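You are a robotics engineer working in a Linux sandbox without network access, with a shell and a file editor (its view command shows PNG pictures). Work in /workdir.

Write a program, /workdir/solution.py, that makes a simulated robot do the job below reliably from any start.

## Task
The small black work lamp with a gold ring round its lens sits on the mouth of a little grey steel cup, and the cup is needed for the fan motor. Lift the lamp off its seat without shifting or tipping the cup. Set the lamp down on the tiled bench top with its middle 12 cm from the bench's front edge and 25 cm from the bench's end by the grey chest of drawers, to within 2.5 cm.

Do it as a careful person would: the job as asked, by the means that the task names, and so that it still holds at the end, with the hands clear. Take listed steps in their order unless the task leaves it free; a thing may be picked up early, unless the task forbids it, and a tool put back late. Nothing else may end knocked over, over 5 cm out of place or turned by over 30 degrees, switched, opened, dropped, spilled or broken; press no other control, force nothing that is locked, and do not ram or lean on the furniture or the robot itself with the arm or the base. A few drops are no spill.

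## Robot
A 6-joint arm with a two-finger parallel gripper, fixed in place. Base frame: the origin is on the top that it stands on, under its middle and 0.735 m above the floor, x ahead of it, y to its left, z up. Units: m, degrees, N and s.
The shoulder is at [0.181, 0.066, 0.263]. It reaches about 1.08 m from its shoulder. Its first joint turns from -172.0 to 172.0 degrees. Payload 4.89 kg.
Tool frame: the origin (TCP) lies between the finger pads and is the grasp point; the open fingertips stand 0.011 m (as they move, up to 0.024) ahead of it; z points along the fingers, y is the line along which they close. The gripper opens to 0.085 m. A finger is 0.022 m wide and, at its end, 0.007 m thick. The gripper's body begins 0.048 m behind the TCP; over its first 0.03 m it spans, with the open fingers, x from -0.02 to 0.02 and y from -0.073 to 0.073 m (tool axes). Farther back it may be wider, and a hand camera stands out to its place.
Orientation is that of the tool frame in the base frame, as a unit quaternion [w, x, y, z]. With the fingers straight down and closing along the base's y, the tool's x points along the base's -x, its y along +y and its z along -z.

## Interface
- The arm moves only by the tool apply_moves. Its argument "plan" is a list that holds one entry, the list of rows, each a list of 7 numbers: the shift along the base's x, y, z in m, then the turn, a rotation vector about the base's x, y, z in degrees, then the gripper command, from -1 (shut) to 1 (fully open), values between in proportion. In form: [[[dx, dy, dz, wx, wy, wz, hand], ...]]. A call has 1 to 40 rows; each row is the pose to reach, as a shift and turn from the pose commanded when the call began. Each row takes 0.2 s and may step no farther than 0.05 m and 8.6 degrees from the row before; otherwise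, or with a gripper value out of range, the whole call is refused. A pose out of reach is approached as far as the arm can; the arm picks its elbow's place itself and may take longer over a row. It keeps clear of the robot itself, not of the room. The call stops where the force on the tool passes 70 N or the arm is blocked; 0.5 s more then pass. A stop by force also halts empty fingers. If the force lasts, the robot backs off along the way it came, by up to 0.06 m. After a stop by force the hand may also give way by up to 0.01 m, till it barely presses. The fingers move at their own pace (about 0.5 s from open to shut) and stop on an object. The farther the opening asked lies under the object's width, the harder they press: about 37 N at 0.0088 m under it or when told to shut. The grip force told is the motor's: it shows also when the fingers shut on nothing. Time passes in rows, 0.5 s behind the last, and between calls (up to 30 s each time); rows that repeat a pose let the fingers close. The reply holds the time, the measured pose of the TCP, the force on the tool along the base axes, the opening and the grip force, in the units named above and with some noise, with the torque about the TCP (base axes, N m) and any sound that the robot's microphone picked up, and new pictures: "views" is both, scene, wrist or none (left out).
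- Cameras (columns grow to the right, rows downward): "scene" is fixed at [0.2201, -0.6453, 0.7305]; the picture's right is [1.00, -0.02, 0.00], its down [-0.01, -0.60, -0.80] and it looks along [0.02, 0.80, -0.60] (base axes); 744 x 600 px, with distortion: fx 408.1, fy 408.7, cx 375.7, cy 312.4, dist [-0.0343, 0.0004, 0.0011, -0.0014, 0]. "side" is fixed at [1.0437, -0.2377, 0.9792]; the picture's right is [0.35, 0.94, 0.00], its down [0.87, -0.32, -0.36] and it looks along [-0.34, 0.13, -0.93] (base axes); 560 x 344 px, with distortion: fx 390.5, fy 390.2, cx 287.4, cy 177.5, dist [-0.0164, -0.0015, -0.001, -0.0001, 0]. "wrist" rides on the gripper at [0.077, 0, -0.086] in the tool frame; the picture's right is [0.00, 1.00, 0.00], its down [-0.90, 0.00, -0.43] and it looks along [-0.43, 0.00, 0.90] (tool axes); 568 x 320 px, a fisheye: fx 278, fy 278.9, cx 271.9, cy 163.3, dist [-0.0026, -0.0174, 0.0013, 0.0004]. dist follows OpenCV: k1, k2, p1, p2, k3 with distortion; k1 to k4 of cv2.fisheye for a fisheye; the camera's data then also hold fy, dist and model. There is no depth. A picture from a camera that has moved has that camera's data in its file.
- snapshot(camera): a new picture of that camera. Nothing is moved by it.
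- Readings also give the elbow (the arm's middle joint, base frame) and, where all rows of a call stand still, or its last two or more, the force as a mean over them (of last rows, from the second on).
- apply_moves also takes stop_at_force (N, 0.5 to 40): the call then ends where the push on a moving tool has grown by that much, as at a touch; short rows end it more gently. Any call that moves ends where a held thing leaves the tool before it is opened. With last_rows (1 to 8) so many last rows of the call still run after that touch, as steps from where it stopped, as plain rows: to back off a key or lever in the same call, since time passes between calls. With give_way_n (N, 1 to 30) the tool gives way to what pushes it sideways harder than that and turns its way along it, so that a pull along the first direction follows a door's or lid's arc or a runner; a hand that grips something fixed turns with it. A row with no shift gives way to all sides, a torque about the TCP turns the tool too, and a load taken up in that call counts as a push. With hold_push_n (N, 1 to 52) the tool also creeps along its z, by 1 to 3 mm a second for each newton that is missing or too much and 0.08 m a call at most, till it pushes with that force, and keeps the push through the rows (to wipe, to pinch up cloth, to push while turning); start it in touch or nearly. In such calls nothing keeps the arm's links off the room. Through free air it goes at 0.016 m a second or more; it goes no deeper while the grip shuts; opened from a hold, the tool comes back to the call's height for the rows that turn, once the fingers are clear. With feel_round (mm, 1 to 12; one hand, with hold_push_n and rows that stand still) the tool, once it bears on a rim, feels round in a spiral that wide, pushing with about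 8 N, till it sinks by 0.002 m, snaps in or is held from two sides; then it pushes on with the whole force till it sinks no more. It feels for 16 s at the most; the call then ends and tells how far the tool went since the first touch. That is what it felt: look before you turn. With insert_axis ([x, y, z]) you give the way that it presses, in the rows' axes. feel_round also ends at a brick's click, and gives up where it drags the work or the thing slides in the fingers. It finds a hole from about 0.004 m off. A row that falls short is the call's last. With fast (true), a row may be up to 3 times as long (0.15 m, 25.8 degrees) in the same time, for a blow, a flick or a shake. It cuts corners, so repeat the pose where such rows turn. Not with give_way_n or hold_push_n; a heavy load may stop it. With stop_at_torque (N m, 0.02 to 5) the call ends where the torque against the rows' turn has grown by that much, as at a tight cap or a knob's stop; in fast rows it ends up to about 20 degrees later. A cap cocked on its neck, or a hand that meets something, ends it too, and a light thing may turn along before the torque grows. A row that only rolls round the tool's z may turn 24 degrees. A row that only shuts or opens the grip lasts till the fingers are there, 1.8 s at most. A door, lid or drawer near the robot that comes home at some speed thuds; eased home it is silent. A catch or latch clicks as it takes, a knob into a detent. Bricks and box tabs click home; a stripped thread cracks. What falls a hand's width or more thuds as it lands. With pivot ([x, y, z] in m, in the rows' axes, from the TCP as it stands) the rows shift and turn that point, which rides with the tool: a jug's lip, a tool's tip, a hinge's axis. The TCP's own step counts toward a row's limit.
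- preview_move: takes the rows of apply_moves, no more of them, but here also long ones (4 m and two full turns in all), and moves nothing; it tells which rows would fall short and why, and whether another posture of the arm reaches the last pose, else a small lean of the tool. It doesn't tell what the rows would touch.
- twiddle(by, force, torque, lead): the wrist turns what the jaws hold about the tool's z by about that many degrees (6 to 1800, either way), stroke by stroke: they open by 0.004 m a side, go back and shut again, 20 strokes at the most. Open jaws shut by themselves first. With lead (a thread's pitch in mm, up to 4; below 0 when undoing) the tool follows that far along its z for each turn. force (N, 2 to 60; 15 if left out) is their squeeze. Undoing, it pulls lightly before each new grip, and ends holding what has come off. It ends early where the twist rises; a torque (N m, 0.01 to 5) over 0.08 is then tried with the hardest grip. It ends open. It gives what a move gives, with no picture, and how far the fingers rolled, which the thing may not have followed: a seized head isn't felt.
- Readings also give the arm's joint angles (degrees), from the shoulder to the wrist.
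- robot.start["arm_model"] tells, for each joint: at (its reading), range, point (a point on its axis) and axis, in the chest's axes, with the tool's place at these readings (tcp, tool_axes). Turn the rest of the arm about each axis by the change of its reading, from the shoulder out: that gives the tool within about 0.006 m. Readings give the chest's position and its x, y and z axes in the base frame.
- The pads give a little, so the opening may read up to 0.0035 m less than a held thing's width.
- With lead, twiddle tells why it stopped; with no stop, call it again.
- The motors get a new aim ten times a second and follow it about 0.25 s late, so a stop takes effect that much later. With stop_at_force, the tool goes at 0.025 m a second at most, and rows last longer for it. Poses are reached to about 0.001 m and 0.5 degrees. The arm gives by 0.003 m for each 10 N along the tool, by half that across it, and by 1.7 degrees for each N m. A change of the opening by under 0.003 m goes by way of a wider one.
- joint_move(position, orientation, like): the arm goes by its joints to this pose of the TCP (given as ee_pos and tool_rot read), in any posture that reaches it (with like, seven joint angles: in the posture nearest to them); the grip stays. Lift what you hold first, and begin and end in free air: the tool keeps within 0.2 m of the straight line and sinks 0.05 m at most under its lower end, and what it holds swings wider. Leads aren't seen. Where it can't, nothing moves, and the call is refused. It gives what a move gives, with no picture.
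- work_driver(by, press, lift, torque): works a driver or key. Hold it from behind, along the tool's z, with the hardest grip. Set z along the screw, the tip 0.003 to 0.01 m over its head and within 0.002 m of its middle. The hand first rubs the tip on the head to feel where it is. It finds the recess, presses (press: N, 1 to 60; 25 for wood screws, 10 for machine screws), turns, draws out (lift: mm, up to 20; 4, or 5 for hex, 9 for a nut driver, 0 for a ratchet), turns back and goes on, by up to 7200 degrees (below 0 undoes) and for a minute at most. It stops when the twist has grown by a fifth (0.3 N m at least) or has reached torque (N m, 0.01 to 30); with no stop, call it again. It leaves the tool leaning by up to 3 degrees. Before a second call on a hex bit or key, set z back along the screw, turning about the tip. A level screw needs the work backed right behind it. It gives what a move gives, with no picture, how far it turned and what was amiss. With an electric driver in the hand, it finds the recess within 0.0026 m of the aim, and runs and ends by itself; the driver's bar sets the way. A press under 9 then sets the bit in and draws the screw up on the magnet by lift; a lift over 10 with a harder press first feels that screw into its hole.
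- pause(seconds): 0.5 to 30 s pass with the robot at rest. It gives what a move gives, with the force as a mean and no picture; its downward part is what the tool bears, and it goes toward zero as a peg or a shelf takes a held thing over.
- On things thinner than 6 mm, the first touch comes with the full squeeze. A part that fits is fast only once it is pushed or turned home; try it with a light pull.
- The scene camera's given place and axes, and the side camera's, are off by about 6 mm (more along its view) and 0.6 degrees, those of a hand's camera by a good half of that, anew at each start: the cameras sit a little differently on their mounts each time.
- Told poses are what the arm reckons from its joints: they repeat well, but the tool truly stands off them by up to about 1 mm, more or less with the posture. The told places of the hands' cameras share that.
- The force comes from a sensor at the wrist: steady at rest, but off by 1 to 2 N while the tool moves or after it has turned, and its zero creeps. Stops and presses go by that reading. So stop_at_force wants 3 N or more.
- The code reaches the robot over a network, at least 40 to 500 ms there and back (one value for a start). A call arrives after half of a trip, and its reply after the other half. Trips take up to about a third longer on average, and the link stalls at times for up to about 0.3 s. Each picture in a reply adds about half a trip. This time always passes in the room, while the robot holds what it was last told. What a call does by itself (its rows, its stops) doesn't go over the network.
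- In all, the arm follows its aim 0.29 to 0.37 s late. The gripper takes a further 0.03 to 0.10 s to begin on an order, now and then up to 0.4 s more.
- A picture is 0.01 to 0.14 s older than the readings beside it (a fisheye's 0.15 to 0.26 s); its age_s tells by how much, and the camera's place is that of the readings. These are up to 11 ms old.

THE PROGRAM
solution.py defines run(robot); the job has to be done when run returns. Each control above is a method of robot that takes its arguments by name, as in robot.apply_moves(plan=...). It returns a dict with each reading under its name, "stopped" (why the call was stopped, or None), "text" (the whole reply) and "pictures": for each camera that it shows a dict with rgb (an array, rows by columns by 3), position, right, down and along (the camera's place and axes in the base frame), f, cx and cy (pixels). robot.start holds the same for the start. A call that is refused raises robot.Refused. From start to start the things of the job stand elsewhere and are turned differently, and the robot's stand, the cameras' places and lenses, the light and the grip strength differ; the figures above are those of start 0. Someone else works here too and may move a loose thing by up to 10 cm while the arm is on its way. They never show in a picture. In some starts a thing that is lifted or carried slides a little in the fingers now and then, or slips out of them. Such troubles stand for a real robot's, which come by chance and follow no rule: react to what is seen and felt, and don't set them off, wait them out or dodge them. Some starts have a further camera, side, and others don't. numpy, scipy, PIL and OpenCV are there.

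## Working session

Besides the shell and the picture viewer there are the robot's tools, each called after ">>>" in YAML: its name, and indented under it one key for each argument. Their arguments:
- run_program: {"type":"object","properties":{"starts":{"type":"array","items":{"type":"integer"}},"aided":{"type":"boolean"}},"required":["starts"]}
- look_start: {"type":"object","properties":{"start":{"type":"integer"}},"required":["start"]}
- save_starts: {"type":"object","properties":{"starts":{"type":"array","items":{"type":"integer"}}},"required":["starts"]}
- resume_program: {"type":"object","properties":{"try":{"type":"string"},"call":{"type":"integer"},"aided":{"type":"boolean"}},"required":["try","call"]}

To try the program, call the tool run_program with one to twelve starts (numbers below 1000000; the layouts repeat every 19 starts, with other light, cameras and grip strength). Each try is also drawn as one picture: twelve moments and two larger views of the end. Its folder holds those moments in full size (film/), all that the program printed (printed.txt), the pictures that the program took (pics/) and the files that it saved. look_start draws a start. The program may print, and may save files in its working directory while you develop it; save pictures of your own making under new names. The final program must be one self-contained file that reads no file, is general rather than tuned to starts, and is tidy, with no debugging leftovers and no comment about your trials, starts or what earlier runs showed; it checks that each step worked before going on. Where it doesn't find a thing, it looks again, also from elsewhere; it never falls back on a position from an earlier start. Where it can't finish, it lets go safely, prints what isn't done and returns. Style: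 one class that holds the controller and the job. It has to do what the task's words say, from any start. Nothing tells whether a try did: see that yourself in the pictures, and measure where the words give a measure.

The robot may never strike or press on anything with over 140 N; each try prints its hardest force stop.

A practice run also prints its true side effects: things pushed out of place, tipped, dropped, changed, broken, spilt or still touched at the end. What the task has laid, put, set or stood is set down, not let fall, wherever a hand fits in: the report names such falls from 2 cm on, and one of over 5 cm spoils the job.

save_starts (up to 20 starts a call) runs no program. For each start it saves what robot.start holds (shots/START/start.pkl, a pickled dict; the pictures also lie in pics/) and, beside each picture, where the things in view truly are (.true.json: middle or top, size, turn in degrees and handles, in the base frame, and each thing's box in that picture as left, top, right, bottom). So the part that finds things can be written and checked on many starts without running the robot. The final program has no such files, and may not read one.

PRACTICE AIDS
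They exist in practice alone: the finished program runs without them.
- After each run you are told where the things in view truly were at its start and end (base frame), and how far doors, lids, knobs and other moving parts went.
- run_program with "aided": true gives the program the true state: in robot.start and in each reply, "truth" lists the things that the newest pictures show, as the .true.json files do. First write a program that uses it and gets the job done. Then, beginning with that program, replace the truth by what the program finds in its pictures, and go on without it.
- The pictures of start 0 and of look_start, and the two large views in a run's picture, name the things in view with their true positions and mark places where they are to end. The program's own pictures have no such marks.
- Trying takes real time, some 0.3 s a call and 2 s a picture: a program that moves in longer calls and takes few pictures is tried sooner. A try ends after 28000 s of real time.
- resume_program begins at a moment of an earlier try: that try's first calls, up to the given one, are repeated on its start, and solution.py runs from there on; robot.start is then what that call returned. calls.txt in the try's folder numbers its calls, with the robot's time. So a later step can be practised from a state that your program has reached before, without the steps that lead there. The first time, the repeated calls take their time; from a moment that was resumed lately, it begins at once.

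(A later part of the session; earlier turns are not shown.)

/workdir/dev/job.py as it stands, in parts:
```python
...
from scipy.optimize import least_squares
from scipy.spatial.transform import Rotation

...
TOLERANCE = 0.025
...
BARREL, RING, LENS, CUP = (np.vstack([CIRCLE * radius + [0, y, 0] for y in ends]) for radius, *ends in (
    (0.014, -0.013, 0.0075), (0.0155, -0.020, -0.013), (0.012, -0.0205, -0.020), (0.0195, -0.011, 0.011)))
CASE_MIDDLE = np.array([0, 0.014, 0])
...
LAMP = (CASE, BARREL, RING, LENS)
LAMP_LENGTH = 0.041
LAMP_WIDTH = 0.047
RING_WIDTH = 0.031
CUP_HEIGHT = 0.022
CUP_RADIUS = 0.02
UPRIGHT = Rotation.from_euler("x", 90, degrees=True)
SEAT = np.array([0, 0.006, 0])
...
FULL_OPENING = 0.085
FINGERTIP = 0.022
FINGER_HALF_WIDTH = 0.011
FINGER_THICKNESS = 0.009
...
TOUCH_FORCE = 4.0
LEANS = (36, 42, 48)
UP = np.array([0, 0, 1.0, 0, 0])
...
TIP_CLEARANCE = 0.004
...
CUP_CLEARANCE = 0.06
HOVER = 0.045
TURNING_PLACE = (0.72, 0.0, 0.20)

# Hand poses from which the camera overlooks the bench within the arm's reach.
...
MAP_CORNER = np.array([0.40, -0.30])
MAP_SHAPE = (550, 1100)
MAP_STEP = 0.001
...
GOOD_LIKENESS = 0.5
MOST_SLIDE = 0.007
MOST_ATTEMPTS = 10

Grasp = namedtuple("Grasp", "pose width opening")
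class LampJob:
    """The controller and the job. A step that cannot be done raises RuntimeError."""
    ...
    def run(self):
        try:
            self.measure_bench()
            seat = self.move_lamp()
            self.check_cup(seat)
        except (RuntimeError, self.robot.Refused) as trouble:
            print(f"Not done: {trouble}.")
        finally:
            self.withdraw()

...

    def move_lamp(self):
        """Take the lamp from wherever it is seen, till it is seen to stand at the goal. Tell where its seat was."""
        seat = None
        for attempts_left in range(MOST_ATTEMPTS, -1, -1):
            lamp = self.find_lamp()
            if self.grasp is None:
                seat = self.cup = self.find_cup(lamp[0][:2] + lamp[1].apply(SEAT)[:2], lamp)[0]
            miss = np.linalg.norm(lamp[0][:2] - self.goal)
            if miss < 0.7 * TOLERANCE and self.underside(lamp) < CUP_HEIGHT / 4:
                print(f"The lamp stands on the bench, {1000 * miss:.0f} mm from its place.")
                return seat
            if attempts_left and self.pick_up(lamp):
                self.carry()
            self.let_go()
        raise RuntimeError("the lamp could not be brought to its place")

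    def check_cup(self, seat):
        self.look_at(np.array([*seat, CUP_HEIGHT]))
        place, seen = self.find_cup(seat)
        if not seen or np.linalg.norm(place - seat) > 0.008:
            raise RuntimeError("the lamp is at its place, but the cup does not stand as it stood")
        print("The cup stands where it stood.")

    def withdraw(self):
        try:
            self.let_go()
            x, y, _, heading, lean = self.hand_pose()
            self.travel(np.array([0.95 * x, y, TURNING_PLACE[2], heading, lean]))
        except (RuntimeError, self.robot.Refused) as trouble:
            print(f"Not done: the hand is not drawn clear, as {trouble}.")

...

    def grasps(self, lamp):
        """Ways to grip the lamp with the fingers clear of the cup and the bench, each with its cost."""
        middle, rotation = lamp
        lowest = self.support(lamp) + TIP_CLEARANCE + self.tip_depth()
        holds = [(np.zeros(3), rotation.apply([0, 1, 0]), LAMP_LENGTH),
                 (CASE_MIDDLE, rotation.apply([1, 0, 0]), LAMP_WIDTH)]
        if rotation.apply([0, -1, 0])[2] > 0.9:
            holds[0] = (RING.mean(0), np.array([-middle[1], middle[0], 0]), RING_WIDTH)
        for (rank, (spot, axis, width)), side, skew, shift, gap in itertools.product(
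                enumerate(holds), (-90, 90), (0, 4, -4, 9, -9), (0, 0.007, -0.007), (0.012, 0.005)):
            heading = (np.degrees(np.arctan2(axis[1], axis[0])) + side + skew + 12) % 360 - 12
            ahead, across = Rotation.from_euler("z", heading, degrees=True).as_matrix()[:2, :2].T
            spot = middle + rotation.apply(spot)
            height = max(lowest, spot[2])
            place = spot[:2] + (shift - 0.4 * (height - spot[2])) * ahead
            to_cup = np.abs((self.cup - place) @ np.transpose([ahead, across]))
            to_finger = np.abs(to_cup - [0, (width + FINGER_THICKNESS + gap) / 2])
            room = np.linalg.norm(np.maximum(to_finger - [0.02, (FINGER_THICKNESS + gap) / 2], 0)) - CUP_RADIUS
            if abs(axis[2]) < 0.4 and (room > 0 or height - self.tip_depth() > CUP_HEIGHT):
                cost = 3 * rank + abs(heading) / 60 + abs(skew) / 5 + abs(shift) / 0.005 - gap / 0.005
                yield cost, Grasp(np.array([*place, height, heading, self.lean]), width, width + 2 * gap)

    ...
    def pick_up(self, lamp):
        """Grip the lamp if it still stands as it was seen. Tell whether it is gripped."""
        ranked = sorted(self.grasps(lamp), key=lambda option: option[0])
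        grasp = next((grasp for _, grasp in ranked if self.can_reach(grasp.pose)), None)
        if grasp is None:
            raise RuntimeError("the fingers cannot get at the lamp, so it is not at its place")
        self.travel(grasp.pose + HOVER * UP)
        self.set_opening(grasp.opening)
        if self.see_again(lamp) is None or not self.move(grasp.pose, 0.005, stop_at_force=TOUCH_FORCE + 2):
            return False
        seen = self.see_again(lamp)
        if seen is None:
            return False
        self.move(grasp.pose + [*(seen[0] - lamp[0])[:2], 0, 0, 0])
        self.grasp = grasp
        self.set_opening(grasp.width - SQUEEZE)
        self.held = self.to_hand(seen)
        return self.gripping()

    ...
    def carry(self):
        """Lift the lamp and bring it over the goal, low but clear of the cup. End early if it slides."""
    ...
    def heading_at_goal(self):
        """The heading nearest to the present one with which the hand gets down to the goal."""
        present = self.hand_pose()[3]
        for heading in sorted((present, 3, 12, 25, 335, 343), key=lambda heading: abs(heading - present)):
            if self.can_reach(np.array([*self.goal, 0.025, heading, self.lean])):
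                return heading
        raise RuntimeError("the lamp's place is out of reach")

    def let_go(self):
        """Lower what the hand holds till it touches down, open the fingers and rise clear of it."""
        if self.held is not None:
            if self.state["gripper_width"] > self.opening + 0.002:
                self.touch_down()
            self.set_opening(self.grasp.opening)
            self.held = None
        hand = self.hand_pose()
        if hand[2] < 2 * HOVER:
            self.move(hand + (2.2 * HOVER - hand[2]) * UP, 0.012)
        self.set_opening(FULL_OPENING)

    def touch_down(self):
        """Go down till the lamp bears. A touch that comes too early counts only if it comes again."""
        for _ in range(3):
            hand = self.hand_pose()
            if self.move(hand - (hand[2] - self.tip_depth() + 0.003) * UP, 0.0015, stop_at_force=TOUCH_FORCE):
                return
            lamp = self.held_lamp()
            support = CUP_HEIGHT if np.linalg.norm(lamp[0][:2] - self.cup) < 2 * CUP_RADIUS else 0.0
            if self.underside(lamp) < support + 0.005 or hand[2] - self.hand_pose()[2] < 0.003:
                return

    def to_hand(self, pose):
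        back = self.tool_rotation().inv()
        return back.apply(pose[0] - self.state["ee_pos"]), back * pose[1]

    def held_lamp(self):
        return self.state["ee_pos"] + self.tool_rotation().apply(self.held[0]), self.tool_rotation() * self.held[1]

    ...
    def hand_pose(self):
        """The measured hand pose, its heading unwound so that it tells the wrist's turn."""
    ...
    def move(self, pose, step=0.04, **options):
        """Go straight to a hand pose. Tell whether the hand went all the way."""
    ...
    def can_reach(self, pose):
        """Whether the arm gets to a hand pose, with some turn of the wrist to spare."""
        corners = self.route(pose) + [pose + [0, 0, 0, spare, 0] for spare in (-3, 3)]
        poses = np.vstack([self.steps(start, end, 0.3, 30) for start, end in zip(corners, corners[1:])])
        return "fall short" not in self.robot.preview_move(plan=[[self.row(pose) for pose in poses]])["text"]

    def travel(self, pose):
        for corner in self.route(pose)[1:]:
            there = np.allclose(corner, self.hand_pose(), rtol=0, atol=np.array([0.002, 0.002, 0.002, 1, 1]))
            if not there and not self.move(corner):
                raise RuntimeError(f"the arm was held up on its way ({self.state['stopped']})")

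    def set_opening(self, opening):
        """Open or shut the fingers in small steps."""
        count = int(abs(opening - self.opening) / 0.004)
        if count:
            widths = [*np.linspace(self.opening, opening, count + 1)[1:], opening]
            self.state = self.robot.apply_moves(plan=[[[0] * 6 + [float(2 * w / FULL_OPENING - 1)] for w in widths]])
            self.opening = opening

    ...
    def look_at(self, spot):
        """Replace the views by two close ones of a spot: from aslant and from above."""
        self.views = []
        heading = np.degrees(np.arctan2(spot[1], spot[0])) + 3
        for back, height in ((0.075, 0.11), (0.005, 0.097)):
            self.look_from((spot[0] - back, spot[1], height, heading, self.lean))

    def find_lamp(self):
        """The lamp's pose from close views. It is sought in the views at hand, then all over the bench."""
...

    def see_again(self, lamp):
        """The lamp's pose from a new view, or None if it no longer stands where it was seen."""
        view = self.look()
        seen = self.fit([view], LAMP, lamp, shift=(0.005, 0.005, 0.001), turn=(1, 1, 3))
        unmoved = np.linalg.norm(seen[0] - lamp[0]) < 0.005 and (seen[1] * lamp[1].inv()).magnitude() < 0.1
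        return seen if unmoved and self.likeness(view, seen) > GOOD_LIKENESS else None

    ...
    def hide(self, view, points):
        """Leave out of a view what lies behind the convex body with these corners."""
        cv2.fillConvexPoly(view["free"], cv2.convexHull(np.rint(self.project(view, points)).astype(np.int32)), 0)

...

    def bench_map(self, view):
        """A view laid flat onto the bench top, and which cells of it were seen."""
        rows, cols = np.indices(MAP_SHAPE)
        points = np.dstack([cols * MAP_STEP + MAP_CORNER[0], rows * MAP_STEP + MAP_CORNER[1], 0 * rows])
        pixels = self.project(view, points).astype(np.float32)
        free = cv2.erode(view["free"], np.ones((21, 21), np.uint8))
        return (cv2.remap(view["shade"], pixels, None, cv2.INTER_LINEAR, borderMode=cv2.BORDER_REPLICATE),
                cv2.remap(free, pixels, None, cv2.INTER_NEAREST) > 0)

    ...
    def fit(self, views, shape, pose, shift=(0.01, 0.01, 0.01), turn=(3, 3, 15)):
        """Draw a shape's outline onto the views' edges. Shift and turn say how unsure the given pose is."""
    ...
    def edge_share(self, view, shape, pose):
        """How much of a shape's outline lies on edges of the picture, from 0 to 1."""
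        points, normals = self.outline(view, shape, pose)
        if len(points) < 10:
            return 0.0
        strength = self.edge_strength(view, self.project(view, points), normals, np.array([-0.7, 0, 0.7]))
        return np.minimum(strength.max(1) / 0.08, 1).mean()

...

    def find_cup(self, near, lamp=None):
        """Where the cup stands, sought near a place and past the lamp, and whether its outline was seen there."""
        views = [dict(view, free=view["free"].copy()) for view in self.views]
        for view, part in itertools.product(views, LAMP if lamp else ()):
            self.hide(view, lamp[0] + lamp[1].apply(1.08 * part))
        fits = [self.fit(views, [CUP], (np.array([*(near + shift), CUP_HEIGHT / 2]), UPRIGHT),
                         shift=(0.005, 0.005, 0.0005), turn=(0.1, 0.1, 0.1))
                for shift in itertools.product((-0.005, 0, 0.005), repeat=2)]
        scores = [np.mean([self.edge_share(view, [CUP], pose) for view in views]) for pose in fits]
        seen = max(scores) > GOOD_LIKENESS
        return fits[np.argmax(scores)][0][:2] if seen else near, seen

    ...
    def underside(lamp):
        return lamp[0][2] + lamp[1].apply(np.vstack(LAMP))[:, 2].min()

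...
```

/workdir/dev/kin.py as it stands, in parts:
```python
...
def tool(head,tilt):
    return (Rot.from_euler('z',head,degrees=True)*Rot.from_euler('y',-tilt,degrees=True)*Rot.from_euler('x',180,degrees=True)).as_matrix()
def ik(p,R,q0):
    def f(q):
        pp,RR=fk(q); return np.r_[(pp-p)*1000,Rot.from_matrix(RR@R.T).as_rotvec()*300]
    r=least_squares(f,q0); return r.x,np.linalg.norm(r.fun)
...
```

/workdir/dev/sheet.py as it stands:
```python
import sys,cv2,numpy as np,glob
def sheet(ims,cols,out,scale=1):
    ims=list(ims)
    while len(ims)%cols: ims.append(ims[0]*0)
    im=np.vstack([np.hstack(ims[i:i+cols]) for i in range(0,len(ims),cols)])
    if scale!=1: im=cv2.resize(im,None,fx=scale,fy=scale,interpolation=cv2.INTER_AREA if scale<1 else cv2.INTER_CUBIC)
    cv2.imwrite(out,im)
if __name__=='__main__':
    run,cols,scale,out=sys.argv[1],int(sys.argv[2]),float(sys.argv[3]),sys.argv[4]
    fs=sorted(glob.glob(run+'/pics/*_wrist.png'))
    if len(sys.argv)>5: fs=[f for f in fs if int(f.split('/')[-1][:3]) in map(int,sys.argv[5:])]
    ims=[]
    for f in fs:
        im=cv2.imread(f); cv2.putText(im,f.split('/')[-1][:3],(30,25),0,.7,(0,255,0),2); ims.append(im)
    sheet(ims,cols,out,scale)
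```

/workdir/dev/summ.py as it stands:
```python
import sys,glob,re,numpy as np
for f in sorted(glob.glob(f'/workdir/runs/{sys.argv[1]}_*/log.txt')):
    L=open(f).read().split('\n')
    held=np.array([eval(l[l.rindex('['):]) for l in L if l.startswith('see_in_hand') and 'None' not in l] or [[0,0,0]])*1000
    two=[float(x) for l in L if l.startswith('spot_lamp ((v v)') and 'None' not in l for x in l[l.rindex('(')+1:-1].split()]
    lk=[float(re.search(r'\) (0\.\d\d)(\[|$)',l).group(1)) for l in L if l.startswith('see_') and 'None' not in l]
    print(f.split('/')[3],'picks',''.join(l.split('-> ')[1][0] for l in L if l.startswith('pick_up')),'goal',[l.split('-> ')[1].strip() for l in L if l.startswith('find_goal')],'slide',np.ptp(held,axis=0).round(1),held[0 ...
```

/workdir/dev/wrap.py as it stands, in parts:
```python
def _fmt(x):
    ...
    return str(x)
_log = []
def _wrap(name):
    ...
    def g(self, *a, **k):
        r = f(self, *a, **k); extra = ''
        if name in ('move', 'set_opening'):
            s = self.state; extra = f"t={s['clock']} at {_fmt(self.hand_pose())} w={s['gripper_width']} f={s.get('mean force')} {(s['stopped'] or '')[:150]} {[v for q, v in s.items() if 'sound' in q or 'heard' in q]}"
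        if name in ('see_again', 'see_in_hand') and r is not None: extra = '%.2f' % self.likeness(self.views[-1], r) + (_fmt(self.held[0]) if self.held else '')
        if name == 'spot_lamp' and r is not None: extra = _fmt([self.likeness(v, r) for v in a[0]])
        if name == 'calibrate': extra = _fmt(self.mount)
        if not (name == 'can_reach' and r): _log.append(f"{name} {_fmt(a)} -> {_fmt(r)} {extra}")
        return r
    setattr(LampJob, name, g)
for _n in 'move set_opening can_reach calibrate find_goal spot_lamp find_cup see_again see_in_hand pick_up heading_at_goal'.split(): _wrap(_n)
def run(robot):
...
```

```bash
cd /workdir && for s in 104 106; do echo == $s; sed -n '/^pick_up/,/^spot_lamp ((v v)/p' runs/008_start$s/log.txt | cut -c1-330; done; ls runs/008_start104 runs/008_start104/pics | tr '\n' ' '; python3 dev/sheet.py runs/008_start104 3 1 view/a.jpg 10 11 12 13 14 15
```

```text
== 104
pick_up (([1.0162, -0.0061, 0.0371] R[-0.0, -0.0, 0.0])) -> True 
heading_at_goal () -> -0.0382 
move ([1.0109, -0.0061, 0.0684, -0.0382, 35.9997] 0.0040) -> True t=43.9 at [1.0104, -0.006, 0.0688, -0.0382, 35.9997] w=0.0413 f=[0.4, -0.13, -1.29]  []
see_in_hand () -> ([1.0159, -0.006, 0.0565] R[-0.0, -0.0, 0.0]) 0.81[-0.0028, 0.0001, 0.0132]
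move ([1.085, -0.0095, 0.0688, -0.0382, 35.9997] 0.0200) -> False t=46.4 at [1.0853, -0.0099, 0.0694, 0.0379, 36.1086] w=0.03 f=[0.58, -0.34, 0.09] stopped in row 6: the held thing left the tool; the commanded pose is now the measured one []
set_opening (0.0650) -> None t=49.1 at [1.0852, -0.0099, 0.0693, 0.0379, 36.1086] w=0.0656 f=[-0.14, -0.15, -0.06]  []
move ([1.0852, -0.0099, 0.099, 0.0379, 36.1086] 0.0120) -> True t=50.9 at [1.0854, -0.0096, 0.0987, 0.0379, 36.1086] w=0.0656 f=[0.22, -0.26, -0.17]  []
set_opening (0.0850) -> None t=52.9 at [1.0854, -0.0097, 0.0986, 0.0379, 36.1086] w=0.0853 f=[0.3, -0.25, -0.02]  []
spot_lamp ((v) 0.3500) -> ([1.1056, -0.0072, 0.0152] R[-1.0, 1.0, 19.0]) (0.7823)
move ([1.0306, -0.0072, 0.11, 2.628, 36.0]) -> True t=54.8 at [1.0299, -0.0071, 0.1098, 2.4981, 36.0056] w=0.0853 f=[-0.23, -0.19, 0.1]  []
move ([1.1006, -0.0072, 0.097, 2.628, 36.0]) -> True t=56.6 at [1.1007, -0.0075, 0.0967, 2.534, 35.8987] w=0.0853 f=[1.19, -0.23, 0.22]  []
spot_lamp ((v v) 0.5000) -> ([1.1056, -0.0072, 0.0154] R[0.0, -1.0, 19.0]) (0.7397 0.7896)
== 106
pick_up (([0.7627, -0.0078, 0.0356] R[-0.0, 2.0, -0.0])) -> True 
heading_at_goal () -> -0.0352 
move ([0.756, -0.0077, 0.0711, -0.0352, 35.7468] 0.0040) -> True t=44.4 at [0.7565, -0.0076, 0.0711, -0.0701, 35.6376] w=0.041 f=[-0.35, -0.13, -1.14]  []
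see_in_hand () -> ([0.7625, -0.0092, 0.0579] R[-0.0, 3.0, -1.0]) 0.78[-0.0029, 0.0015, 0.0142]
move ([0.8395, -0.0085, 0.0711, -0.0613, 35.6376] 0.0200) -> True t=46.7 at [0.8389, -0.0088, 0.0711, -0.113, 35.6364] w=0.0407 f=[-0.28, 0.02, -1.09]  []
see_in_hand () -> ([0.8454, -0.01, 0.0541] R[-0.0, 3.0, -1.0]) 0.76[-0.0046, 0.0013, 0.0176]
move ([0.8389, -0.0088, 0.0487, -0.113, 35.6364] 0.0040) -> True t=49.2 at [0.8391, -0.0085, 0.0489, -0.0701, 35.6376] w=0.0407 f=[-0.16, 0.26, -0.59]  []
see_in_hand () -> ([0.8455, -0.01, 0.0317] R[-0.0, 3.0, -1.0]) 0.80[-0.0049, 0.0014, 0.0177]
move ([0.921, -0.0094, 0.0489, -0.0585, 35.6376] 0.0200) -> True t=51.5 at [0.9211, -0.0097, 0.0488, -0.0701, 35.6376] w=0.0407 f=[-0.28, -0.07, -1.32]  []
see_in_hand () -> ([0.9275, -0.011, 0.0324] R[-0.0, 3.0, -1.0]) 0.80[-0.0043, 0.0012, 0.0171]
move ([1.002, -0.0106, 0.0488, -0.0528, 35.6376] 0.0200) -> True t=53.8 at [1.0019, -0.0103, 0.0487, -0.0039, 35.6369] w=0.0407 f=[-0.4, -0.05, -0.71]  []
see_in_hand () -> ([1.0084, -0.0116, 0.0323] R[-0.0, 3.0, -1.0]) 0.76[-0.0043, 0.0014, 0.0171]
move ([1.082, -0.0114, 0.0487, -0.0342, 35.6369] 0.0200) -> True t=56.1 at [1.082, -0.0117, 0.0489, -0.0352, 35.7468] w=0.0407 f=[-0.06, 0.06, -0.49]  []
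see_in_hand () -> ([1.0884, -0.0132, 0.0282] R[-0.0, 3.0, -1.0]) 0.81[-0.0069, 0.0015, 0.0206]
move ([1.082, -0.0117, 0.0213, -0.0352, 35.7468] 0.0015) -> False t=59.5 at [1.082, -0.0116, 0.0354, -0.0351, 35.6377] w=0.0407 f=None stopped in row 13: the force on the tool changed by as much as was asked; the commanded pose now lies on the row's line, as far along as the tool got []
set_opening (0.0650) -> None t=62.2 at [1.0819, -0.0117, 0.0351, -0.0351, 35.6377] w=0.0654 f=[0.11, -0.08, 0.35]  []
move ([1.0819, -0.0117, 0.099, -0.0351, 35.6377] 0.0120) -> True t=64.5 at [1.0821, -0.012, 0.0994, -0.0351, 35.6377] w=0.0654 f=[0.3, 0.43, -0.3]  []
set_opening (0.0850) -> None t=66.5 at [1.0821, -0.0123, 0.0993, -0.074, 35.6376] w=0.0851 f=[0.13, -0.01, -0.07]  []
spot_lamp ((v) 0.3500) -> ([1.0881, -0.0121, 0.0153] R[0.0, 1.0, 2.0]) (0.7928)
move ([1.0131, -0.0121, 0.11, 2.3613, 36.0]) -> True t=68.3 at [1.0128, -0.0109, 0.1106, 2.3177, 36.1108] w=0.0851 f=[-0.83, 0.02, 0.08]  []
move ([1.0831, -0.0121, 0.097, 2.3613, 36.0]) -> True t=70.0 at [1.0831, -0.0126, 0.096, 2.3184, 36.0019] w=0.0851 f=[1.13, -0.06, 0.24]  []
spot_lamp ((v v) 0.5000) -> ([1.0881, -0.0123, 0.0146] R[0.0, 1.0, 1.0]) (0.7203 0.7881)
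runs/008_start104: calls.txt film film.png log.txt pics printed.txt solution.py  runs/008_start104/pics: 000_scene.json 000_scene.png 000_side.json 000_side.png 000_wrist.json 000_wrist.png 003_wrist.json 003_wrist.png 008_wrist.json 008_wrist.png 013_wrist.json 013_wrist.png 016_wrist.json 016_wrist.png 020_wrist.json 020_wrist.png 023_wrist.json 023_wrist.png 025_wrist.json 025_wrist.png 029_wrist.json 029_wrist.png 032_wrist.json 032_wrist.png 037_wrist.json 037_wrist.png 040_wrist.json 040_wrist.png 046_wrist.json 046_wrist.png 052_wrist.json 052_wrist.png 056_wrist.json 056_wrist.png 059_wrist.json 059_wrist.png 062_wrist.json 062_wrist.png 066_wrist.json 066_wrist.png 
```

View /workdir/view/a.jpg

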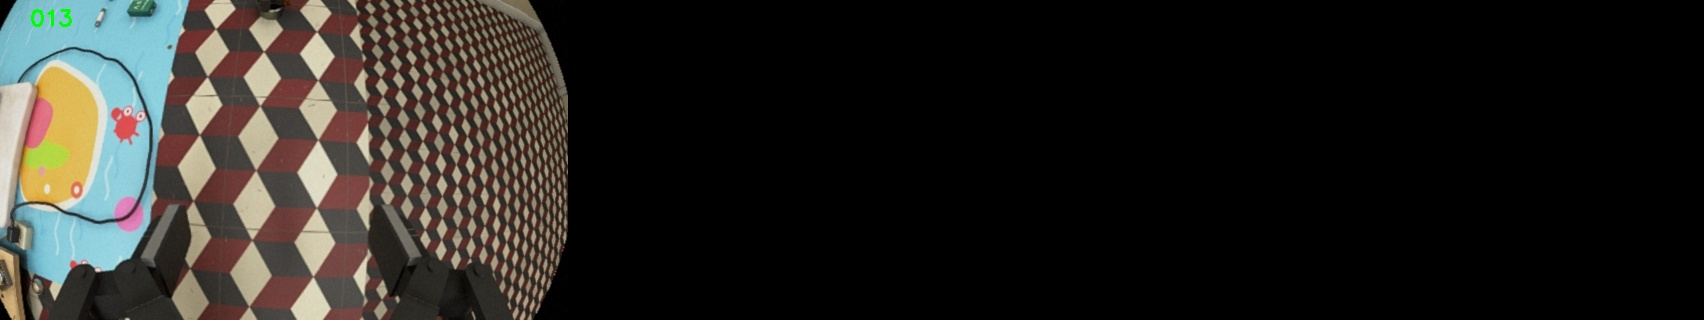

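```bash
cd /workdir/dev && python3 - <<'E'
s=open('job.py').read()
def between(a,b,new):
    global s
    i=s.index(a); k=s.index(b,i) if b else len(s)
    s=s[:i]+new+s[k:]
def rep(a,b):
    global s
    assert s.count(a)==1,(a,s.count(a))
    s=s.replace(a,b)
rep('''            seat = self.move_lamp()
            self.check_cup(seat)
''','''            self.move_lamp()
''')
between("    def move_lamp(self):","    def withdraw",'''    def move_lamp(self):
        """Take the lamp from wherever it is seen, till it has been set down and is seen to stand at the goal."""
        seat, set_down = None, False
        for attempt in itertools.count():
            lamp = self.find_lamp()
            cup_stands = self.find_cup(lamp)
            if self.grasp is None:
                seat = self.cup
            miss = np.linalg.norm(lamp[0][:2] - self.goal)
            if set_down and miss < 0.7 * TOLERANCE and self.support(lamp) == 0:
                break
            if attempt == MOST_ATTEMPTS:
                raise RuntimeError("the lamp could not be set down at its place")
            if self.pick_up(lamp):
                self.carry()
            set_down = self.let_go()
        print(f"The lamp is set down on the bench, {1000 * miss:.0f} mm from its place.")
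        if not cup_stands or np.linalg.norm(self.cup - seat) > MOST_CUP_SHIFT:
            raise RuntimeError("the cup does not stand as it stood")
        print("The cup stands where it stood.")

''')
between("    def grasps(self, lamp):","        self.travel(grasp.pose + HOVER * UP)",'''    def choose_grasp(self, lamp):
        """The most natural grasp that the arm reaches: from lens to back if it can, square, with little lean."""
        middle, rotation = lamp
        holds = [(middle, rotation.apply([0, 1, 0]), LAMP_LENGTH),
                 (middle + rotation.apply(CASE_MIDDLE), rotation.apply([1, 0, 0]), LAMP_WIDTH)]
        if rotation.apply([0, -1, 0])[2] > 0.9:
            holds[0] = (middle + rotation.apply(RING.mean(0)), np.array([-middle[1], middle[0], 0]), RING_WIDTH)
        options = []
        for (rank, (spot, axis, width)), side, skew, lean in itertools.product(
                enumerate(holds), (-90, 90), (0, 4, -4, 9, -9), LEANS):
            heading = (np.degrees(np.arctan2(axis[1], axis[0])) + side + skew + 12) % 360 - 12
            if abs(axis[2]) < 0.4 and lean >= self.lean:
                cost = 3 * rank + abs(heading) / 60 + abs(skew) / 3 + lean / 8
                options.append((cost, spot, width, heading, lean))
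        for _, *option in sorted(options, key=lambda option: option[0]):
            grasp = self.place_fingers(*option, self.support(lamp))
            if grasp is not None and self.can_reach(grasp.pose):
                return grasp
        raise RuntimeError("the fingers cannot get at the lamp to set it down at its place")

    def place_fingers(self, spot, width, heading, lean, support):
        """A grasp round a spot with the fingers clear of the lamp's support and of the cup, or None."""
        ahead, across = Rotation.from_euler("z", heading, degrees=True).as_matrix()[:2, :2].T
        height = max(support + TIP_CLEARANCE + self.tip_depth(lean), spot[2])
        for shift, gap in itertools.product((0, 0.007, -0.007), (0.012, 0.005)):
            place = spot[:2] + (shift - 0.4 * (height - spot[2])) * ahead
            to_cup = np.abs((self.cup - place) @ np.transpose([ahead, across]))
            from_finger = np.abs(to_cup - [0, (width + FINGER_THICKNESS + gap) / 2])
            room = np.linalg.norm(np.maximum(from_finger - [FINGERTIP, (FINGER_THICKNESS + gap) / 2], 0))
            if room > CUP_RADIUS or height - self.tip_depth(lean) > CUP_HEIGHT:
                return Grasp(np.array([*place, height, heading, lean]), width, width + 2 * gap)
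        return None

    @staticmethod
    def tip_depth(lean):
        """How far the leaning fingers reach below the TCP."""
        return FINGERTIP * np.cos(np.radians(lean)) + FINGER_HALF_WIDTH * np.sin(np.radians(lean))

    def pick_up(self, lamp):
        """Grip the lamp if it still stands as it was seen. Tell whether it is gripped."""
        grasp = self.choose_grasp(lamp)
''')
rep('''        present = self.hand_pose()[3]
''','''        present, lean = self.hand_pose()[3:]
''')
rep("np.array([*self.goal, 0.025, heading, self.lean])","np.array([*self.goal, 0.025, heading, lean])")
between("    def let_go(self):","    def to_hand",'''    def let_go(self):
        """Lower what the hand holds, open the fingers and rise clear. Tell whether something was set down."""
        set_down = False
        if self.held is not None:
            set_down = self.holding() and self.touch_down() and self.holding()
            self.set_opening(self.grasp.opening)
            self.held = None
        hand = self.hand_pose()
        if hand[2] < LOOK_HEIGHT - 0.005:
            self.move(hand + (LOOK_HEIGHT - hand[2]) * UP, 0.012)
        self.set_opening(FULL_OPENING)
        return set_down

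    def holding(self):
        return self.state["gripper_width"] > self.opening + 0.002

    def touch_down(self):
        """Go down till the lamp bears, and tell whether it does. A touch that comes early must come twice."""
        for _ in range(4):
            hand = self.hand_pose()
            if self.move(hand - (hand[2] - self.tip_depth(hand[4]) + 0.003) * UP, 0.0015, stop_at_force=TOUCH_FORCE):
                return False
            lamp = self.held_lamp()
            support = CUP_HEIGHT if np.linalg.norm(lamp[0][:2] - self.cup) < 2 * CUP_RADIUS else 0.0
            if not self.holding() or self.underside(lamp) < support + 0.005 or hand[2] - self.hand_pose()[2] < 0.003:
                return self.holding()
        return False

''')
rep("set_down = self.holding() and self.touch_down() and self.holding()","set_down = self.holding() and self.touch_down()")
rep("((0.075, 0.11), (0.005, 0.097))","((0.075, LOOK_HEIGHT + 0.013), (0.005, LOOK_HEIGHT))")
rep("HOVER = 0.045\n","HOVER = 0.045\nLOOK_HEIGHT = 0.097\n")
rep("MOST_SLIDE = 0.007\n","MOST_SLIDE = 0.007\nMOST_CUP_SHIFT = 0.006\n")
rep('''    def see_again(self''','''    def find_cup(self, lamp):
        """Keep track of the cup, which is under the lamp if that stands raised. Tell whether it stands."""
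        if self.support(lamp) > 0:
            self.cup, _ = self.fit_cup(lamp[0][:2] + lamp[1].apply(SEAT)[:2], self.views_past(lamp))
            return True
        near = lamp[0][:2] if self.cup is None else self.cup
        for offset in (0, -0.08, 0.05):
            self.look_at(near + [offset, 0])
            views = self.views_past(lamp)
            place, seen = self.fit_cup(self.spot_rim(views), views)
            if seen:
                self.cup = place
                return True
        if self.cup is None:
            raise RuntimeError("the cup was not found, so the lamp was left where it is")
        return False

    def see_again(self''')
between("    def find_cup(self, near, lamp=None):","        fits = [self.fit(views, [CUP]",'''    def views_past(self, lamp):
        """The views at hand with the lamp left out."""
        views = [dict(view, free=view["free"].copy()) for view in self.views]
        for view, part in itertools.product(views, LAMP):
            self.hide(view, lamp[0] + lamp[1].apply(1.08 * part))
        return views

    def spot_rim(self, views):
        """Where the views' edges best make a circle of the size and at the height of the cup's rim."""
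        spokes = np.add.outer(1j * np.arange(-25, 26), np.arange(-25, 26))
        ring = np.exp(-0.5 * (np.abs(spokes) - CUP_RADIUS / MAP_STEP) ** 2 - 2j * np.angle(spokes))
        votes = np.zeros(MAP_SHAPE)
        for view in views:
            image, seen = self.bench_map(view, CUP_HEIGHT)
            edges = ((cv2.Sobel(image, -1, 1, 0) + 1j * cv2.Sobel(image, -1, 0, 1)) ** 2).sum(2)
            votes += fftconvolve(seen * edges / (np.abs(edges) + 0.2), ring, "same").real
        return MAP_CORNER + MAP_STEP * np.array(np.unravel_index(votes.argmax(), MAP_SHAPE)[::-1])

    def fit_cup(self, near, views):
        """Where the cup stands close to a place, and whether its outline was seen there."""
''')
rep("from scipy.spatial","from scipy.signal import fftconvolve\nfrom scipy.spatial")
rep('''    def bench_map(self, view):
        """A view laid flat onto the bench top, and which cells of it were seen."""''','''    def bench_map(self, view, height=0.0):
        """A view laid flat onto the bench top, or at a height over it, and which cells of it were seen."""''')
rep("rows * MAP_STEP + MAP_CORNER[1], 0 * rows])","rows * MAP_STEP + MAP_CORNER[1], 0 * rows + height])")
rep("CUP_RADIUS = 0.02\n","CUP_RADIUS = 0.0195\n")
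open('job.py','w').write(s)
w=open('wrap.py').read()
w=w.replace("find_cup see_again","fit_cup choose_grasp let_go see_again").replace("        if name == 'calibrate'","        if name == 'fit_cup': extra = _fmt([self.edge_share(v, [CUP], (np.r_[r[0], .011], UPRIGHT)) for v in a[1]])\n        if name == 'calibrate'")
open('wrap.py','w').write(w)
E
cat > drill.py <<'E'


# practice scenario (aided only): first put the lamp somewhere awkward, then let the job recover
_move_lamp = LampJob.move_lamp
def _drill(self):
    x = self.robot.start['truth'][0]['centre'][0]
    cases = CASES
    key = min(cases, key=lambda k: abs(k - x)); px, py, head, dlean, drop = cases[key]
    lamp = self.find_lamp(); self.find_cup(lamp)
    assert self.pick_up(lamp)
    self.move(self.hand_pose() + 0.05 * UP, 0.01)
    pose = np.array([px, py, 0.1, head, self.lean + dlean])
    _log.append('DRILL reach %s' % self.can_reach(pose))
    self.travel(pose)
    if drop:
        self.move(pose + (0.028 + drop - 0.1) * UP, 0.01); self.held = None
        self.set_opening(0.065)
    else:
        self.move(pose - 0.04 * UP, 0.01)
    self.let_go()
    _log.append('DRILL done'); print('case', cases[key])
    _move_lamp(self)
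LampJob.move_lamp = _drill
E
cat > mkdrill.sh <<'E'
cd /workdir/dev; (cat job.py wrap.py; echo "CASES = $1"; cat drill.py) > ../solution.py
E
bash mkdrill.sh "{.689:(1.095,0,19,0,0), .679:(1.05,0,335,0,0), .87:(.80,-.03,80,0,0), 1.023:(.975,.02,30,0,0), .814:(.72,0.02,170,0,0), .977:(1.05,-.01,346,0,.035)}"
python3 - <<'E'
import sys; sys.path.insert(0,'/workdir/dev')
from kin import *
for lean in (36,42,48):
    out=[]
    for head in (-60,-45,-30,-15,0,15,30,45,60,90):
        q=np.array([-8,50,0,60,80,90,170-head]); best=None
        for x in np.arange(.8,1.2,.005):
            q2,e=ik(np.array([x,-.01,.028]),tool(head,lean),q)
            if e>1 or abs(q2[3])<8: break
            q=q2; best=x
        out.append((head,round(float(best),3),int(q[-1])))
    print(lean,out)
E
```

```text
36 [(-60, 1.035, 233), (-45, 1.06, 216), (-30, 1.08, 200), (-15, 1.095, 186), (0, 1.1, 172), (15, 1.095, 157), (30, 1.085, 142), (45, 1.065, 125), (60, 1.04, 106), (90, 0.965, 68)]
42 [(-60, 1.04, 231), (-45, 1.065, 214), (-30, 1.09, 199), (-15, 1.105, 186), (0, 1.11, 173), (15, 1.105, 159), (30, 1.095, 143), (45, 1.075, 126), (60, 1.045, 106), (90, 0.96, 64)]
48 [(-60, 1.04, 230), (-45, 1.07, 212), (-30, 1.095, 198), (-15, 1.11, 185), (0, 1.115, 173), (15, 1.115, 160), (30, 1.1, 146), (45, 1.08, 128), (60, 1.05, 106), (90, 0.955, 60)]
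```

>>> run_program:
  starts: [3,14,37,12,100,101]
  aided: true

```text
start 3: the program ran to its end; ended at 130 s after 169 calls; force stops 0; side effects: none; picture: runs/009_start3/film.png
truly, at the start (base frame, m): small work lamp middle [0.689, -0.006, 0.038], turned 0.0 degrees; tiled bench top top [0.35, 0.0, 0.0], turned 0.0 degrees; soldering gun plug middle [0.424, 0.168, 0.039], turned -9.0 degrees; power strip switch middle [0.43, 0.2, 0.03], turned to 12.0 degrees (shut -12.0, open 12.0); soldering gun cord middle [0.421, 0.229, 0.023]; power strip middle [0.437, 0.247, 0.014], turned -9.0 degrees; steel wire middle [0.5, 0.397, 0.047], turned 0.0 degrees; red analogue probe middle [0.466, 0.381, 0.049], turned -71.0 degrees; thermostat middle [0.586, 0.39, 0.055], turned 35.0 degrees; steel cap middle [0.577, 0.341, 0.008], turned 0.0 degrees; black analogue probe middle [0.371, 0.403, 0.049], turned -148.0 degrees; steel motor cap middle [0.689, 0.0, 0.011], turned 0.0 degrees; paper scrap middle [0.381, 0.416, 0.045], its own corners [[0.368, 0.381, 0.045], [0.411, 0.394, 0.045], [0.394, 0.452, 0.045], [0.351, 0.439, 0.045]], 100% lying open; red multimeter probe middle [0.284, 0.32, 0.004], turned 160.0 degrees; brass fitting middle [0.547, 0.443, 0.063], turned 23.0 degrees; fan plug middle [0.655, 0.372, 0.034], turned -10.0 degrees
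truly, at the end (base frame, m): small work lamp middle [1.146, -0.049, 0.016], turned 33.0 degrees; tiled bench top top [0.35, 0.0, 0.0], turned 0.0 degrees; steel motor cap middle [0.689, 0.0, 0.011], turned 0.0 degrees; soldering gun plug middle [0.424, 0.168, 0.039], turned -9.0 degrees; power strip switch middle [0.43, 0.2, 0.03], turned to 12.0 degrees (shut -12.0, open 12.0); soldering gun cord middle [0.421, 0.229, 0.023]; power strip middle [0.437, 0.247, 0.014], turned -9.0 degrees; fan cord middle [0.837, 0.273, 0.007]; steel cap middle [0.577, 0.341, 0.008], turned 0.0 degrees; fan plug middle [0.655, 0.372, 0.034], turned -10.0 degrees; socket block middle [0.655, 0.372, 0.012], turned -10.0 degrees; thermostat middle [0.586, 0.39, 0.055], turned 35.0 degrees; washer middle [0.545, 0.407, 0.046], turned 0.0 degrees; steel wire middle [0.5, 0.397, 0.047], turned 0.0 degrees
truly, parts that move: power strip switch turns from -12 (shut) to 12 (open) degrees: 12 at the start, 12 to 12 on the way, 12 at the end; work lamp button slides from 0 (shut) to 2 (open) mm: -0 at the start, -0 to -0 on the way, -0 at the end
case (1.095, 0, 19, 0, 0)
Not done: the fingers cannot get at the lamp to set it down at its place.

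start 14: the program crashed; ended at 144 s after 129 calls; force stops 0; side effects: none; picture: runs/009_start14/film.png
truly, at the start (base frame, m): small work lamp middle [0.679, -0.006, 0.038], turned 0.0 degrees; tiled bench top top [0.35, 0.0, 0.0], turned 0.0 degrees; stout screwdriver middle [0.568, 0.488, 0.099], turned 50.0 degrees; steel wire middle [0.5, 0.397, 0.047], turned 0.0 degrees; red analogue probe middle [0.466, 0.381, 0.049], turned -71.0 degrees; thermostat middle [0.586, 0.39, 0.055], turned 35.0 degrees; brass fitting middle [0.547, 0.443, 0.063], turned 23.0 degrees; small flat screwdriver middle [0.531, 0.493, 0.07], turned -5.0 degrees; soldering gun trigger middle [0.397, 0.488, 0.1], slid to -0.0 (shut 0.0, open 0.004); screw middle [0.486, 0.474, 0.058], turned -90.0 degrees; screw middle [0.484, 0.486, 0.065], turned -93.0 degrees; small flat screwdriver middle [0.532, 0.492, 0.056], turned 0.0 degrees; screw middle [0.503, 0.475, 0.057], turned 93.0 degrees; small flat screwdriver middle [0.571, 0.492, 0.056], turned -1.0 degrees; soldering gun middle [0.391, 0.497, 0.106], turned 2.0 degrees; fine flat screwdriver middle [0.536, 0.608, 0.131], turned -3.0 degrees
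truly, at the end (base frame, m): small work lamp middle [1.09, -0.01, 0.016], turned -24.0 degrees; tiled bench top top [0.35, 0.0, 0.0], turned 0.0 degrees; block battery middle [1.03, 0.209, 0.01], turned 170.0 degrees; block battery middle [1.09, 0.209, 0.01], turned -170.0 degrees; cartridge fuse middle [1.03, 0.298, 0.006], turned 0.0 degrees; cartridge fuse middle [1.091, 0.298, 0.006], turned 20.0 degrees; dusting brush middle [1.218, 0.239, 0.006], turned 80.0 degrees; fan cord middle [0.837, 0.273, 0.007]; steel motor cap middle [0.679, 0.0, 0.011], turned 0.0 degrees
truly, parts that move: soldering gun trigger slides from 0 (shut) to 4 (open) mm: -0 at the start, -0 to -0 on the way, -0 at the end; power strip switch turns from -12 (shut) to 12 (open) degrees: 12 at the start, 12 to 12 on the way, 12 at the end; work lamp button slides from 0 (shut) to 2 (open) mm: -0 at the start, -0 to -0 on the way, -0 at the end
case (1.05, 0, 335, 0, 0)
The lamp is set down on the bench, 1 mm from its place.
Traceback (most recent call last):
  File "solution.py", line 748, in run
    try: LampJob(robot).run()
         ~~~~~~~~~~~~~~~~~~^^
  File "solution.py", line 100, in run
    self.move_lamp()
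    ~~~~~~~~~~~~~~^^
  File "solution.py", line 772, in _drill
    _move_lamp(self)
    ~~~~~~~~~~^^^^^^
  File "solution.py", line 138, in move_lamp
    if not cup_stands or np.linalg.norm(self.cup - seat) > MOST_CUP_SHIFT:
                                        ~~~~~~~~~^~~~~~
TypeError: unsupported operand type(s) for -: 'float' and 'NoneType'

start 37: the program crashed; ended at 235 s after 164 calls; force stops 0; side effects: none; picture: runs/009_start37/film.png
truly, at the start (base frame, m): small work lamp middle [0.87, 0.066, 0.038], turned 0.0 degrees; tiled bench top top [0.35, 0.0, 0.0], turned 0.0 degrees; soldering gun plug middle [0.424, 0.168, 0.039], turned -9.0 degrees; power strip switch middle [0.43, 0.2, 0.03], turned to 12.0 degrees (shut -12.0, open 12.0); soldering gun cord middle [0.421, 0.229, 0.023]; steel motor cap middle [0.87, 0.072, 0.011], turned 0.0 degrees; power strip middle [0.437, 0.247, 0.014], turned -9.0 degrees; steel cap middle [0.577, 0.341, 0.008], turned 0.0 degrees; fan plug middle [0.655, 0.372, 0.034], turned -10.0 degrees; thermostat middle [0.586, 0.39, 0.055], turned 35.0 degrees; fan cord middle [0.837, 0.273, 0.007]; socket block middle [0.655, 0.372, 0.012], turned -10.0 degrees; washer middle [0.545, 0.407, 0.046], turned 0.0 degrees; steel wire middle [0.5, 0.397, 0.047], turned 0.0 degrees; washer middle [0.529, 0.409, 0.046], turned 0.0 degrees; red analogue probe middle [0.466, 0.381, 0.049], turned -71.0 degrees
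truly, at the end (base frame, m): small work lamp middle [1.09, -0.01, 0.016], turned 25.0 degrees; tiled bench top top [0.35, 0.0, 0.0], turned 0.0 degrees; steel motor cap middle [0.87, 0.072, 0.011], turned 0.0 degrees; fan cord middle [0.837, 0.273, 0.007]; block battery middle [1.03, 0.209, 0.01], turned 170.0 degrees; block battery middle [1.09, 0.209, 0.01], turned -170.0 degrees; cartridge fuse middle [1.03, 0.298, 0.006], turned 0.0 degrees; fan plug middle [0.655, 0.372, 0.034], turned -10.0 degrees; socket block middle [0.655, 0.372, 0.012], turned -10.0 degrees; cartridge fuse middle [1.091, 0.298, 0.006], turned 20.0 degrees; steel cap middle [0.577, 0.341, 0.008], turned 0.0 degrees; thermostat middle [0.586, 0.39, 0.055], turned 35.0 degrees; soldering gun plug middle [0.424, 0.168, 0.039], turned -9.0 degrees; fan dial middle [0.792, 0.479, 0.034], turned to 90.0 degrees (shut 90.0, open 180.0)
truly, parts that move: power strip switch turns from -12 (shut) to 12 (open) degrees: 12 at the start, 12 to 12 on the way, 12 at the end; work lamp button slides from 0 (shut) to 2 (open) mm: -0 at the start, -0 to -0 on the way, -0 at the end; fan dial turns from 90 (shut) to 180 (open) degrees: 90 at the start, 90 to 90 on the way, 90 at the end
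case (0.8, -0.03, 80, 0, 0)
The lamp is set down on the bench, 1 mm from its place.
Traceback (most recent call last):
  File "solution.py", line 748, in run
    try: LampJob(robot).run()
         ~~~~~~~~~~~~~~~~~~^^
  File "solution.py", line 100, in run
    self.move_lamp()
    ~~~~~~~~~~~~~~^^
  File "solution.py", line 772, in _drill
    _move_lamp(self)
    ~~~~~~~~~~^^^^^^
  File "solution.py", line 138, in move_lamp
    if not cup_stands or np.linalg.norm(self.cup - seat) > MOST_CUP_SHIFT:
                                        ~~~~~~~~~^~~~~~
TypeError: unsupported operand type(s) for -: 'float' and 'NoneType'

start 12: the program crashed; ended at 121 s after 90 calls; force stops 0; side effects: none; picture: runs/009_start12/film.png
truly, at the start (base frame, m): small work lamp middle [1.023, -0.006, 0.038], turned 0.0 degrees; tiled bench top top [0.35, 0.0, 0.0], turned 0.0 degrees; soldering gun plug middle [0.424, 0.168, 0.039], turned -9.0 degrees; power strip switch middle [0.43, 0.2, 0.03], turned to 12.0 degrees (shut -12.0, open 12.0); soldering gun cord middle [0.421, 0.229, 0.023]; power strip middle [0.437, 0.247, 0.014], turned -9.0 degrees; steel cap middle [0.577, 0.341, 0.008], turned 0.0 degrees; red multimeter probe middle [0.284, 0.32, 0.004], turned 160.0 degrees; steel wire middle [0.5, 0.397, 0.047], turned 0.0 degrees; red analogue probe middle [0.466, 0.381, 0.049], turned -71.0 degrees; thermostat middle [0.586, 0.39, 0.055], turned 35.0 degrees; black analogue probe middle [0.371, 0.403, 0.049], turned -148.0 degrees; paper scrap middle [0.381, 0.416, 0.045], its own corners [[0.368, 0.381, 0.045], [0.411, 0.394, 0.045], [0.394, 0.452, 0.045], [0.351, 0.439, 0.045]], 100% lying open; fan plug middle [0.655, 0.372, 0.034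], turned -10.0 degrees; red clip lead middle [0.222, 0.317, 0.015]; screw middle [0.495, 0.445, 0.062], turned -28.0 degrees
truly, at the end (base frame, m): small work lamp middle [1.09, -0.01, 0.016], turned 24.0 degrees; tiled bench top top [0.35, 0.0, 0.0], turned 0.0 degrees; steel motor cap middle [1.03, -0.006, 0.011], turned 9.0 degrees; block battery middle [1.03, 0.209, 0.01], turned 170.0 degrees; block battery middle [1.09, 0.209, 0.01], turned -170.0 degrees; fan cord middle [0.837, 0.273, 0.007]; cartridge fuse middle [1.03, 0.298, 0.006], turned 0.0 degrees; cartridge fuse middle [1.091, 0.298, 0.006], turned 20.0 degrees; dusting brush middle [1.218, 0.239, 0.006], turned 80.0 degrees
truly, parts that move: power strip switch turns from -12 (shut) to 12 (open) degrees: 12 at the start, 12 to 12 on the way, 12 at the end; work lamp button slides from 0 (shut) to 2 (open) mm: -0 at the start, -0 to -0 on the way, -0 at the end
case (0.975, 0.02, 30, 0, 0)
The lamp is set down on the bench, 1 mm from its place.
Traceback (most recent call last):
  File "solution.py", line 748, in run
    try: LampJob(robot).run()
         ~~~~~~~~~~~~~~~~~~^^
  File "solution.py", line 100, in run
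    self.move_lamp()
    ~~~~~~~~~~~~~~^^
  File "solution.py", line 772, in _drill
    _move_lamp(self)
    ~~~~~~~~~~^^^^^^
  File "solution.py", line 138, in move_lamp
    if not cup_stands or np.linalg.norm(self.cup - seat) > MOST_CUP_SHIFT:
                                        ~~~~~~~~~^~~~~~
TypeError: unsupported operand type(s) for -: 'float' and 'NoneType'

start 100: the program ran to its end; ended at 328 s after 258 calls; force stops 0; side effects: work lamp tipped; picture: runs/009_start100/film.png
truly, at the start (base frame, m): small work lamp middle [0.814, -0.006, 0.038], turned 0.0 degrees; tiled bench top top [0.35, 0.0, 0.0], turned 0.0 degrees
truly, at the end (base frame, m): small work lamp middle [0.79, 0.048, 0.021], turned -163.0 degrees; tiled bench top top [0.35, 0.0, 0.0], turned 0.0 degrees; steel motor cap middle [0.815, -0.001, 0.011], turned 1.0 degrees; fan cord middle [0.837, 0.273, 0.007]; fan plug middle [0.655, 0.372, 0.034], turned -10.0 degrees; block battery middle [1.03, 0.209, 0.01], turned 170.0 degrees; soldering gun plug middle [0.424, 0.168, 0.039], turned -9.0 degrees; socket block middle [0.655, 0.372, 0.012], turned -10.0 degrees; power strip switch middle [0.43, 0.2, 0.03], turned to 12.0 degrees (shut -12.0, open 12.0); steel cap middle [0.577, 0.341, 0.008], turned 0.0 degrees; thermostat middle [0.586, 0.39, 0.055], turned 35.0 degrees; soldering gun cord middle [0.421, 0.229, 0.023]; power strip middle [0.437, 0.247, 0.014], turned -9.0 degrees; block battery middle [1.09, 0.209, 0.01], turned -170.0 degrees; cartridge fuse middle [1.03, 0.298, 0.006], turned 0.0 degrees; washer middle [0.545, 0.407, 0.046], turned 0.0 degrees
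truly, parts that move: power strip switch turns from -12 (shut) to 12 (open) degrees: 12 at the start, 12 to 12 on the way, 12 at the end; work lamp button slides from 0 (shut) to 2 (open) mm: -0 at the start, -0 to -0 on the way, -0 at the end; fan dial turns from 90 (shut) to 180 (open) degrees: 90 at the start, 90 to 90 on the way, 90 at the end
case (0.72, 0.02, 170, 0, 0)
Not done: the lamp was not found.

start 101: the program crashed; ended at 108 s after 145 calls; force stops 0; side effects: none; picture: runs/009_start101/film.png
truly, at the start (base frame, m): small work lamp middle [0.977, -0.006, 0.038], turned 0.0 degrees; tiled bench top top [0.35, 0.0, 0.0], turned 0.0 degrees; soldering gun plug middle [0.424, 0.168, 0.039], turned -9.0 degrees; power strip switch middle [0.43, 0.2, 0.03], turned to 12.0 degrees (shut -12.0, open 12.0); soldering gun cord middle [0.421, 0.229, 0.023]; power strip middle [0.437, 0.247, 0.014], turned -9.0 degrees
truly, at the end (base frame, m): small work lamp middle [1.092, -0.009, 0.016], turned -15.0 degrees; tiled bench top top [0.35, 0.0, 0.0], turned 0.0 degrees; steel motor cap middle [0.977, 0.0, 0.011], turned 0.0 degrees; block battery middle [1.03, 0.209, 0.01], turned 170.0 degrees; block battery middle [1.09, 0.209, 0.01], turned -170.0 degrees; cartridge fuse middle [1.03, 0.298, 0.006], turned 0.0 degrees; cartridge fuse middle [1.091, 0.298, 0.006], turned 20.0 degrees; dusting brush middle [1.218, 0.239, 0.006], turned 80.0 degrees; fan cord middle [0.837, 0.273, 0.007]
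truly, parts that move: power strip switch turns from -12 (shut) to 12 (open) degrees: 12 at the start, 12 to 12 on the way, 12 at the end; work lamp button slides from 0 (shut) to 2 (open) mm: -0 at the start, -0 to -0 on the way, -0 at the end
case (1.05, -0.01, 346, 0, 0.035)
The lamp is set down on the bench, 1 mm from its place.
Traceback (most recent call last):
  File "solution.py", line 748, in run
    try: LampJob(robot).run()
         ~~~~~~~~~~~~~~~~~~^^
  File "solution.py", line 100, in run
    self.move_lamp()
    ~~~~~~~~~~~~~~^^
  File "solution.py", line 772, in _drill
    _move_lamp(self)
    ~~~~~~~~~~^^^^^^
  File "solution.py", line 138, in move_lamp
    if not cup_stands or np.linalg.norm(self.cup - seat) > MOST_CUP_SHIFT:
                                        ~~~~~~~~~^~~~~~
TypeError: unsupported operand type(s) for -: 'float' and 'NoneType'
```

```bash
cd /workdir/dev && python3 summ.py 009
```

```text
009_start100 picks TT goal ['[1.0905, -0.0095]'] slide [0. 0. 0.] [-4.   0.7 14.7] like 0.75 0.76 None ['spot_lamp', 'spot_lamp', 'spot_lamp', 'spot_lamp', 'spot_lamp', 'spot_lamp', 'spot_lamp', 'spot_lamp', 'spot_lamp', 'spot_lamp', 'spot_lamp', 'spot_lamp', 'spot_lamp', 'spot_lamp', 'spot_lamp', 'spot_lamp', 'spot_lamp', 'spot_lamp', 'spot_lamp', 'spot_lamp', 'spot_lamp'] unreach 6 snd set()
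009_start101 picks TT goal ['[1.0915, -0.01]'] slide [1.2 0.1 1.7] [-3.7  0.1 16.6] like 0.83 0.81 None [] unreach 71 snd set()
009_start12 picks TT goal ['[1.0915, -0.0115]'] slide [0.3 0.1 0.5] [-2.2  1.8 15.3] like 0.79 0.75 None [] unreach 1 snd set()
009_start14 picks TT goal ['[1.088, -0.0107]'] slide [3.3 0.5 4.3] [-3.9  1.4 15.2] like 0.75 0.83 None [] unreach 55 snd set()
009_start3 picks TTF goal ['[1.0895, -0.0095]'] slide [0. 0. 0.] [-13.4  -0.3  32.2] like 0.72 0.76 None ['see_again'] unreach 63 snd set()
009_start37 picks TTTT goal ['[1.0915, -0.0125]'] slide [ 7.8  0.6 11.1] [-10.2   2.4  25.1] like 0.72 0.73 None [] unreach 3 snd set()
```

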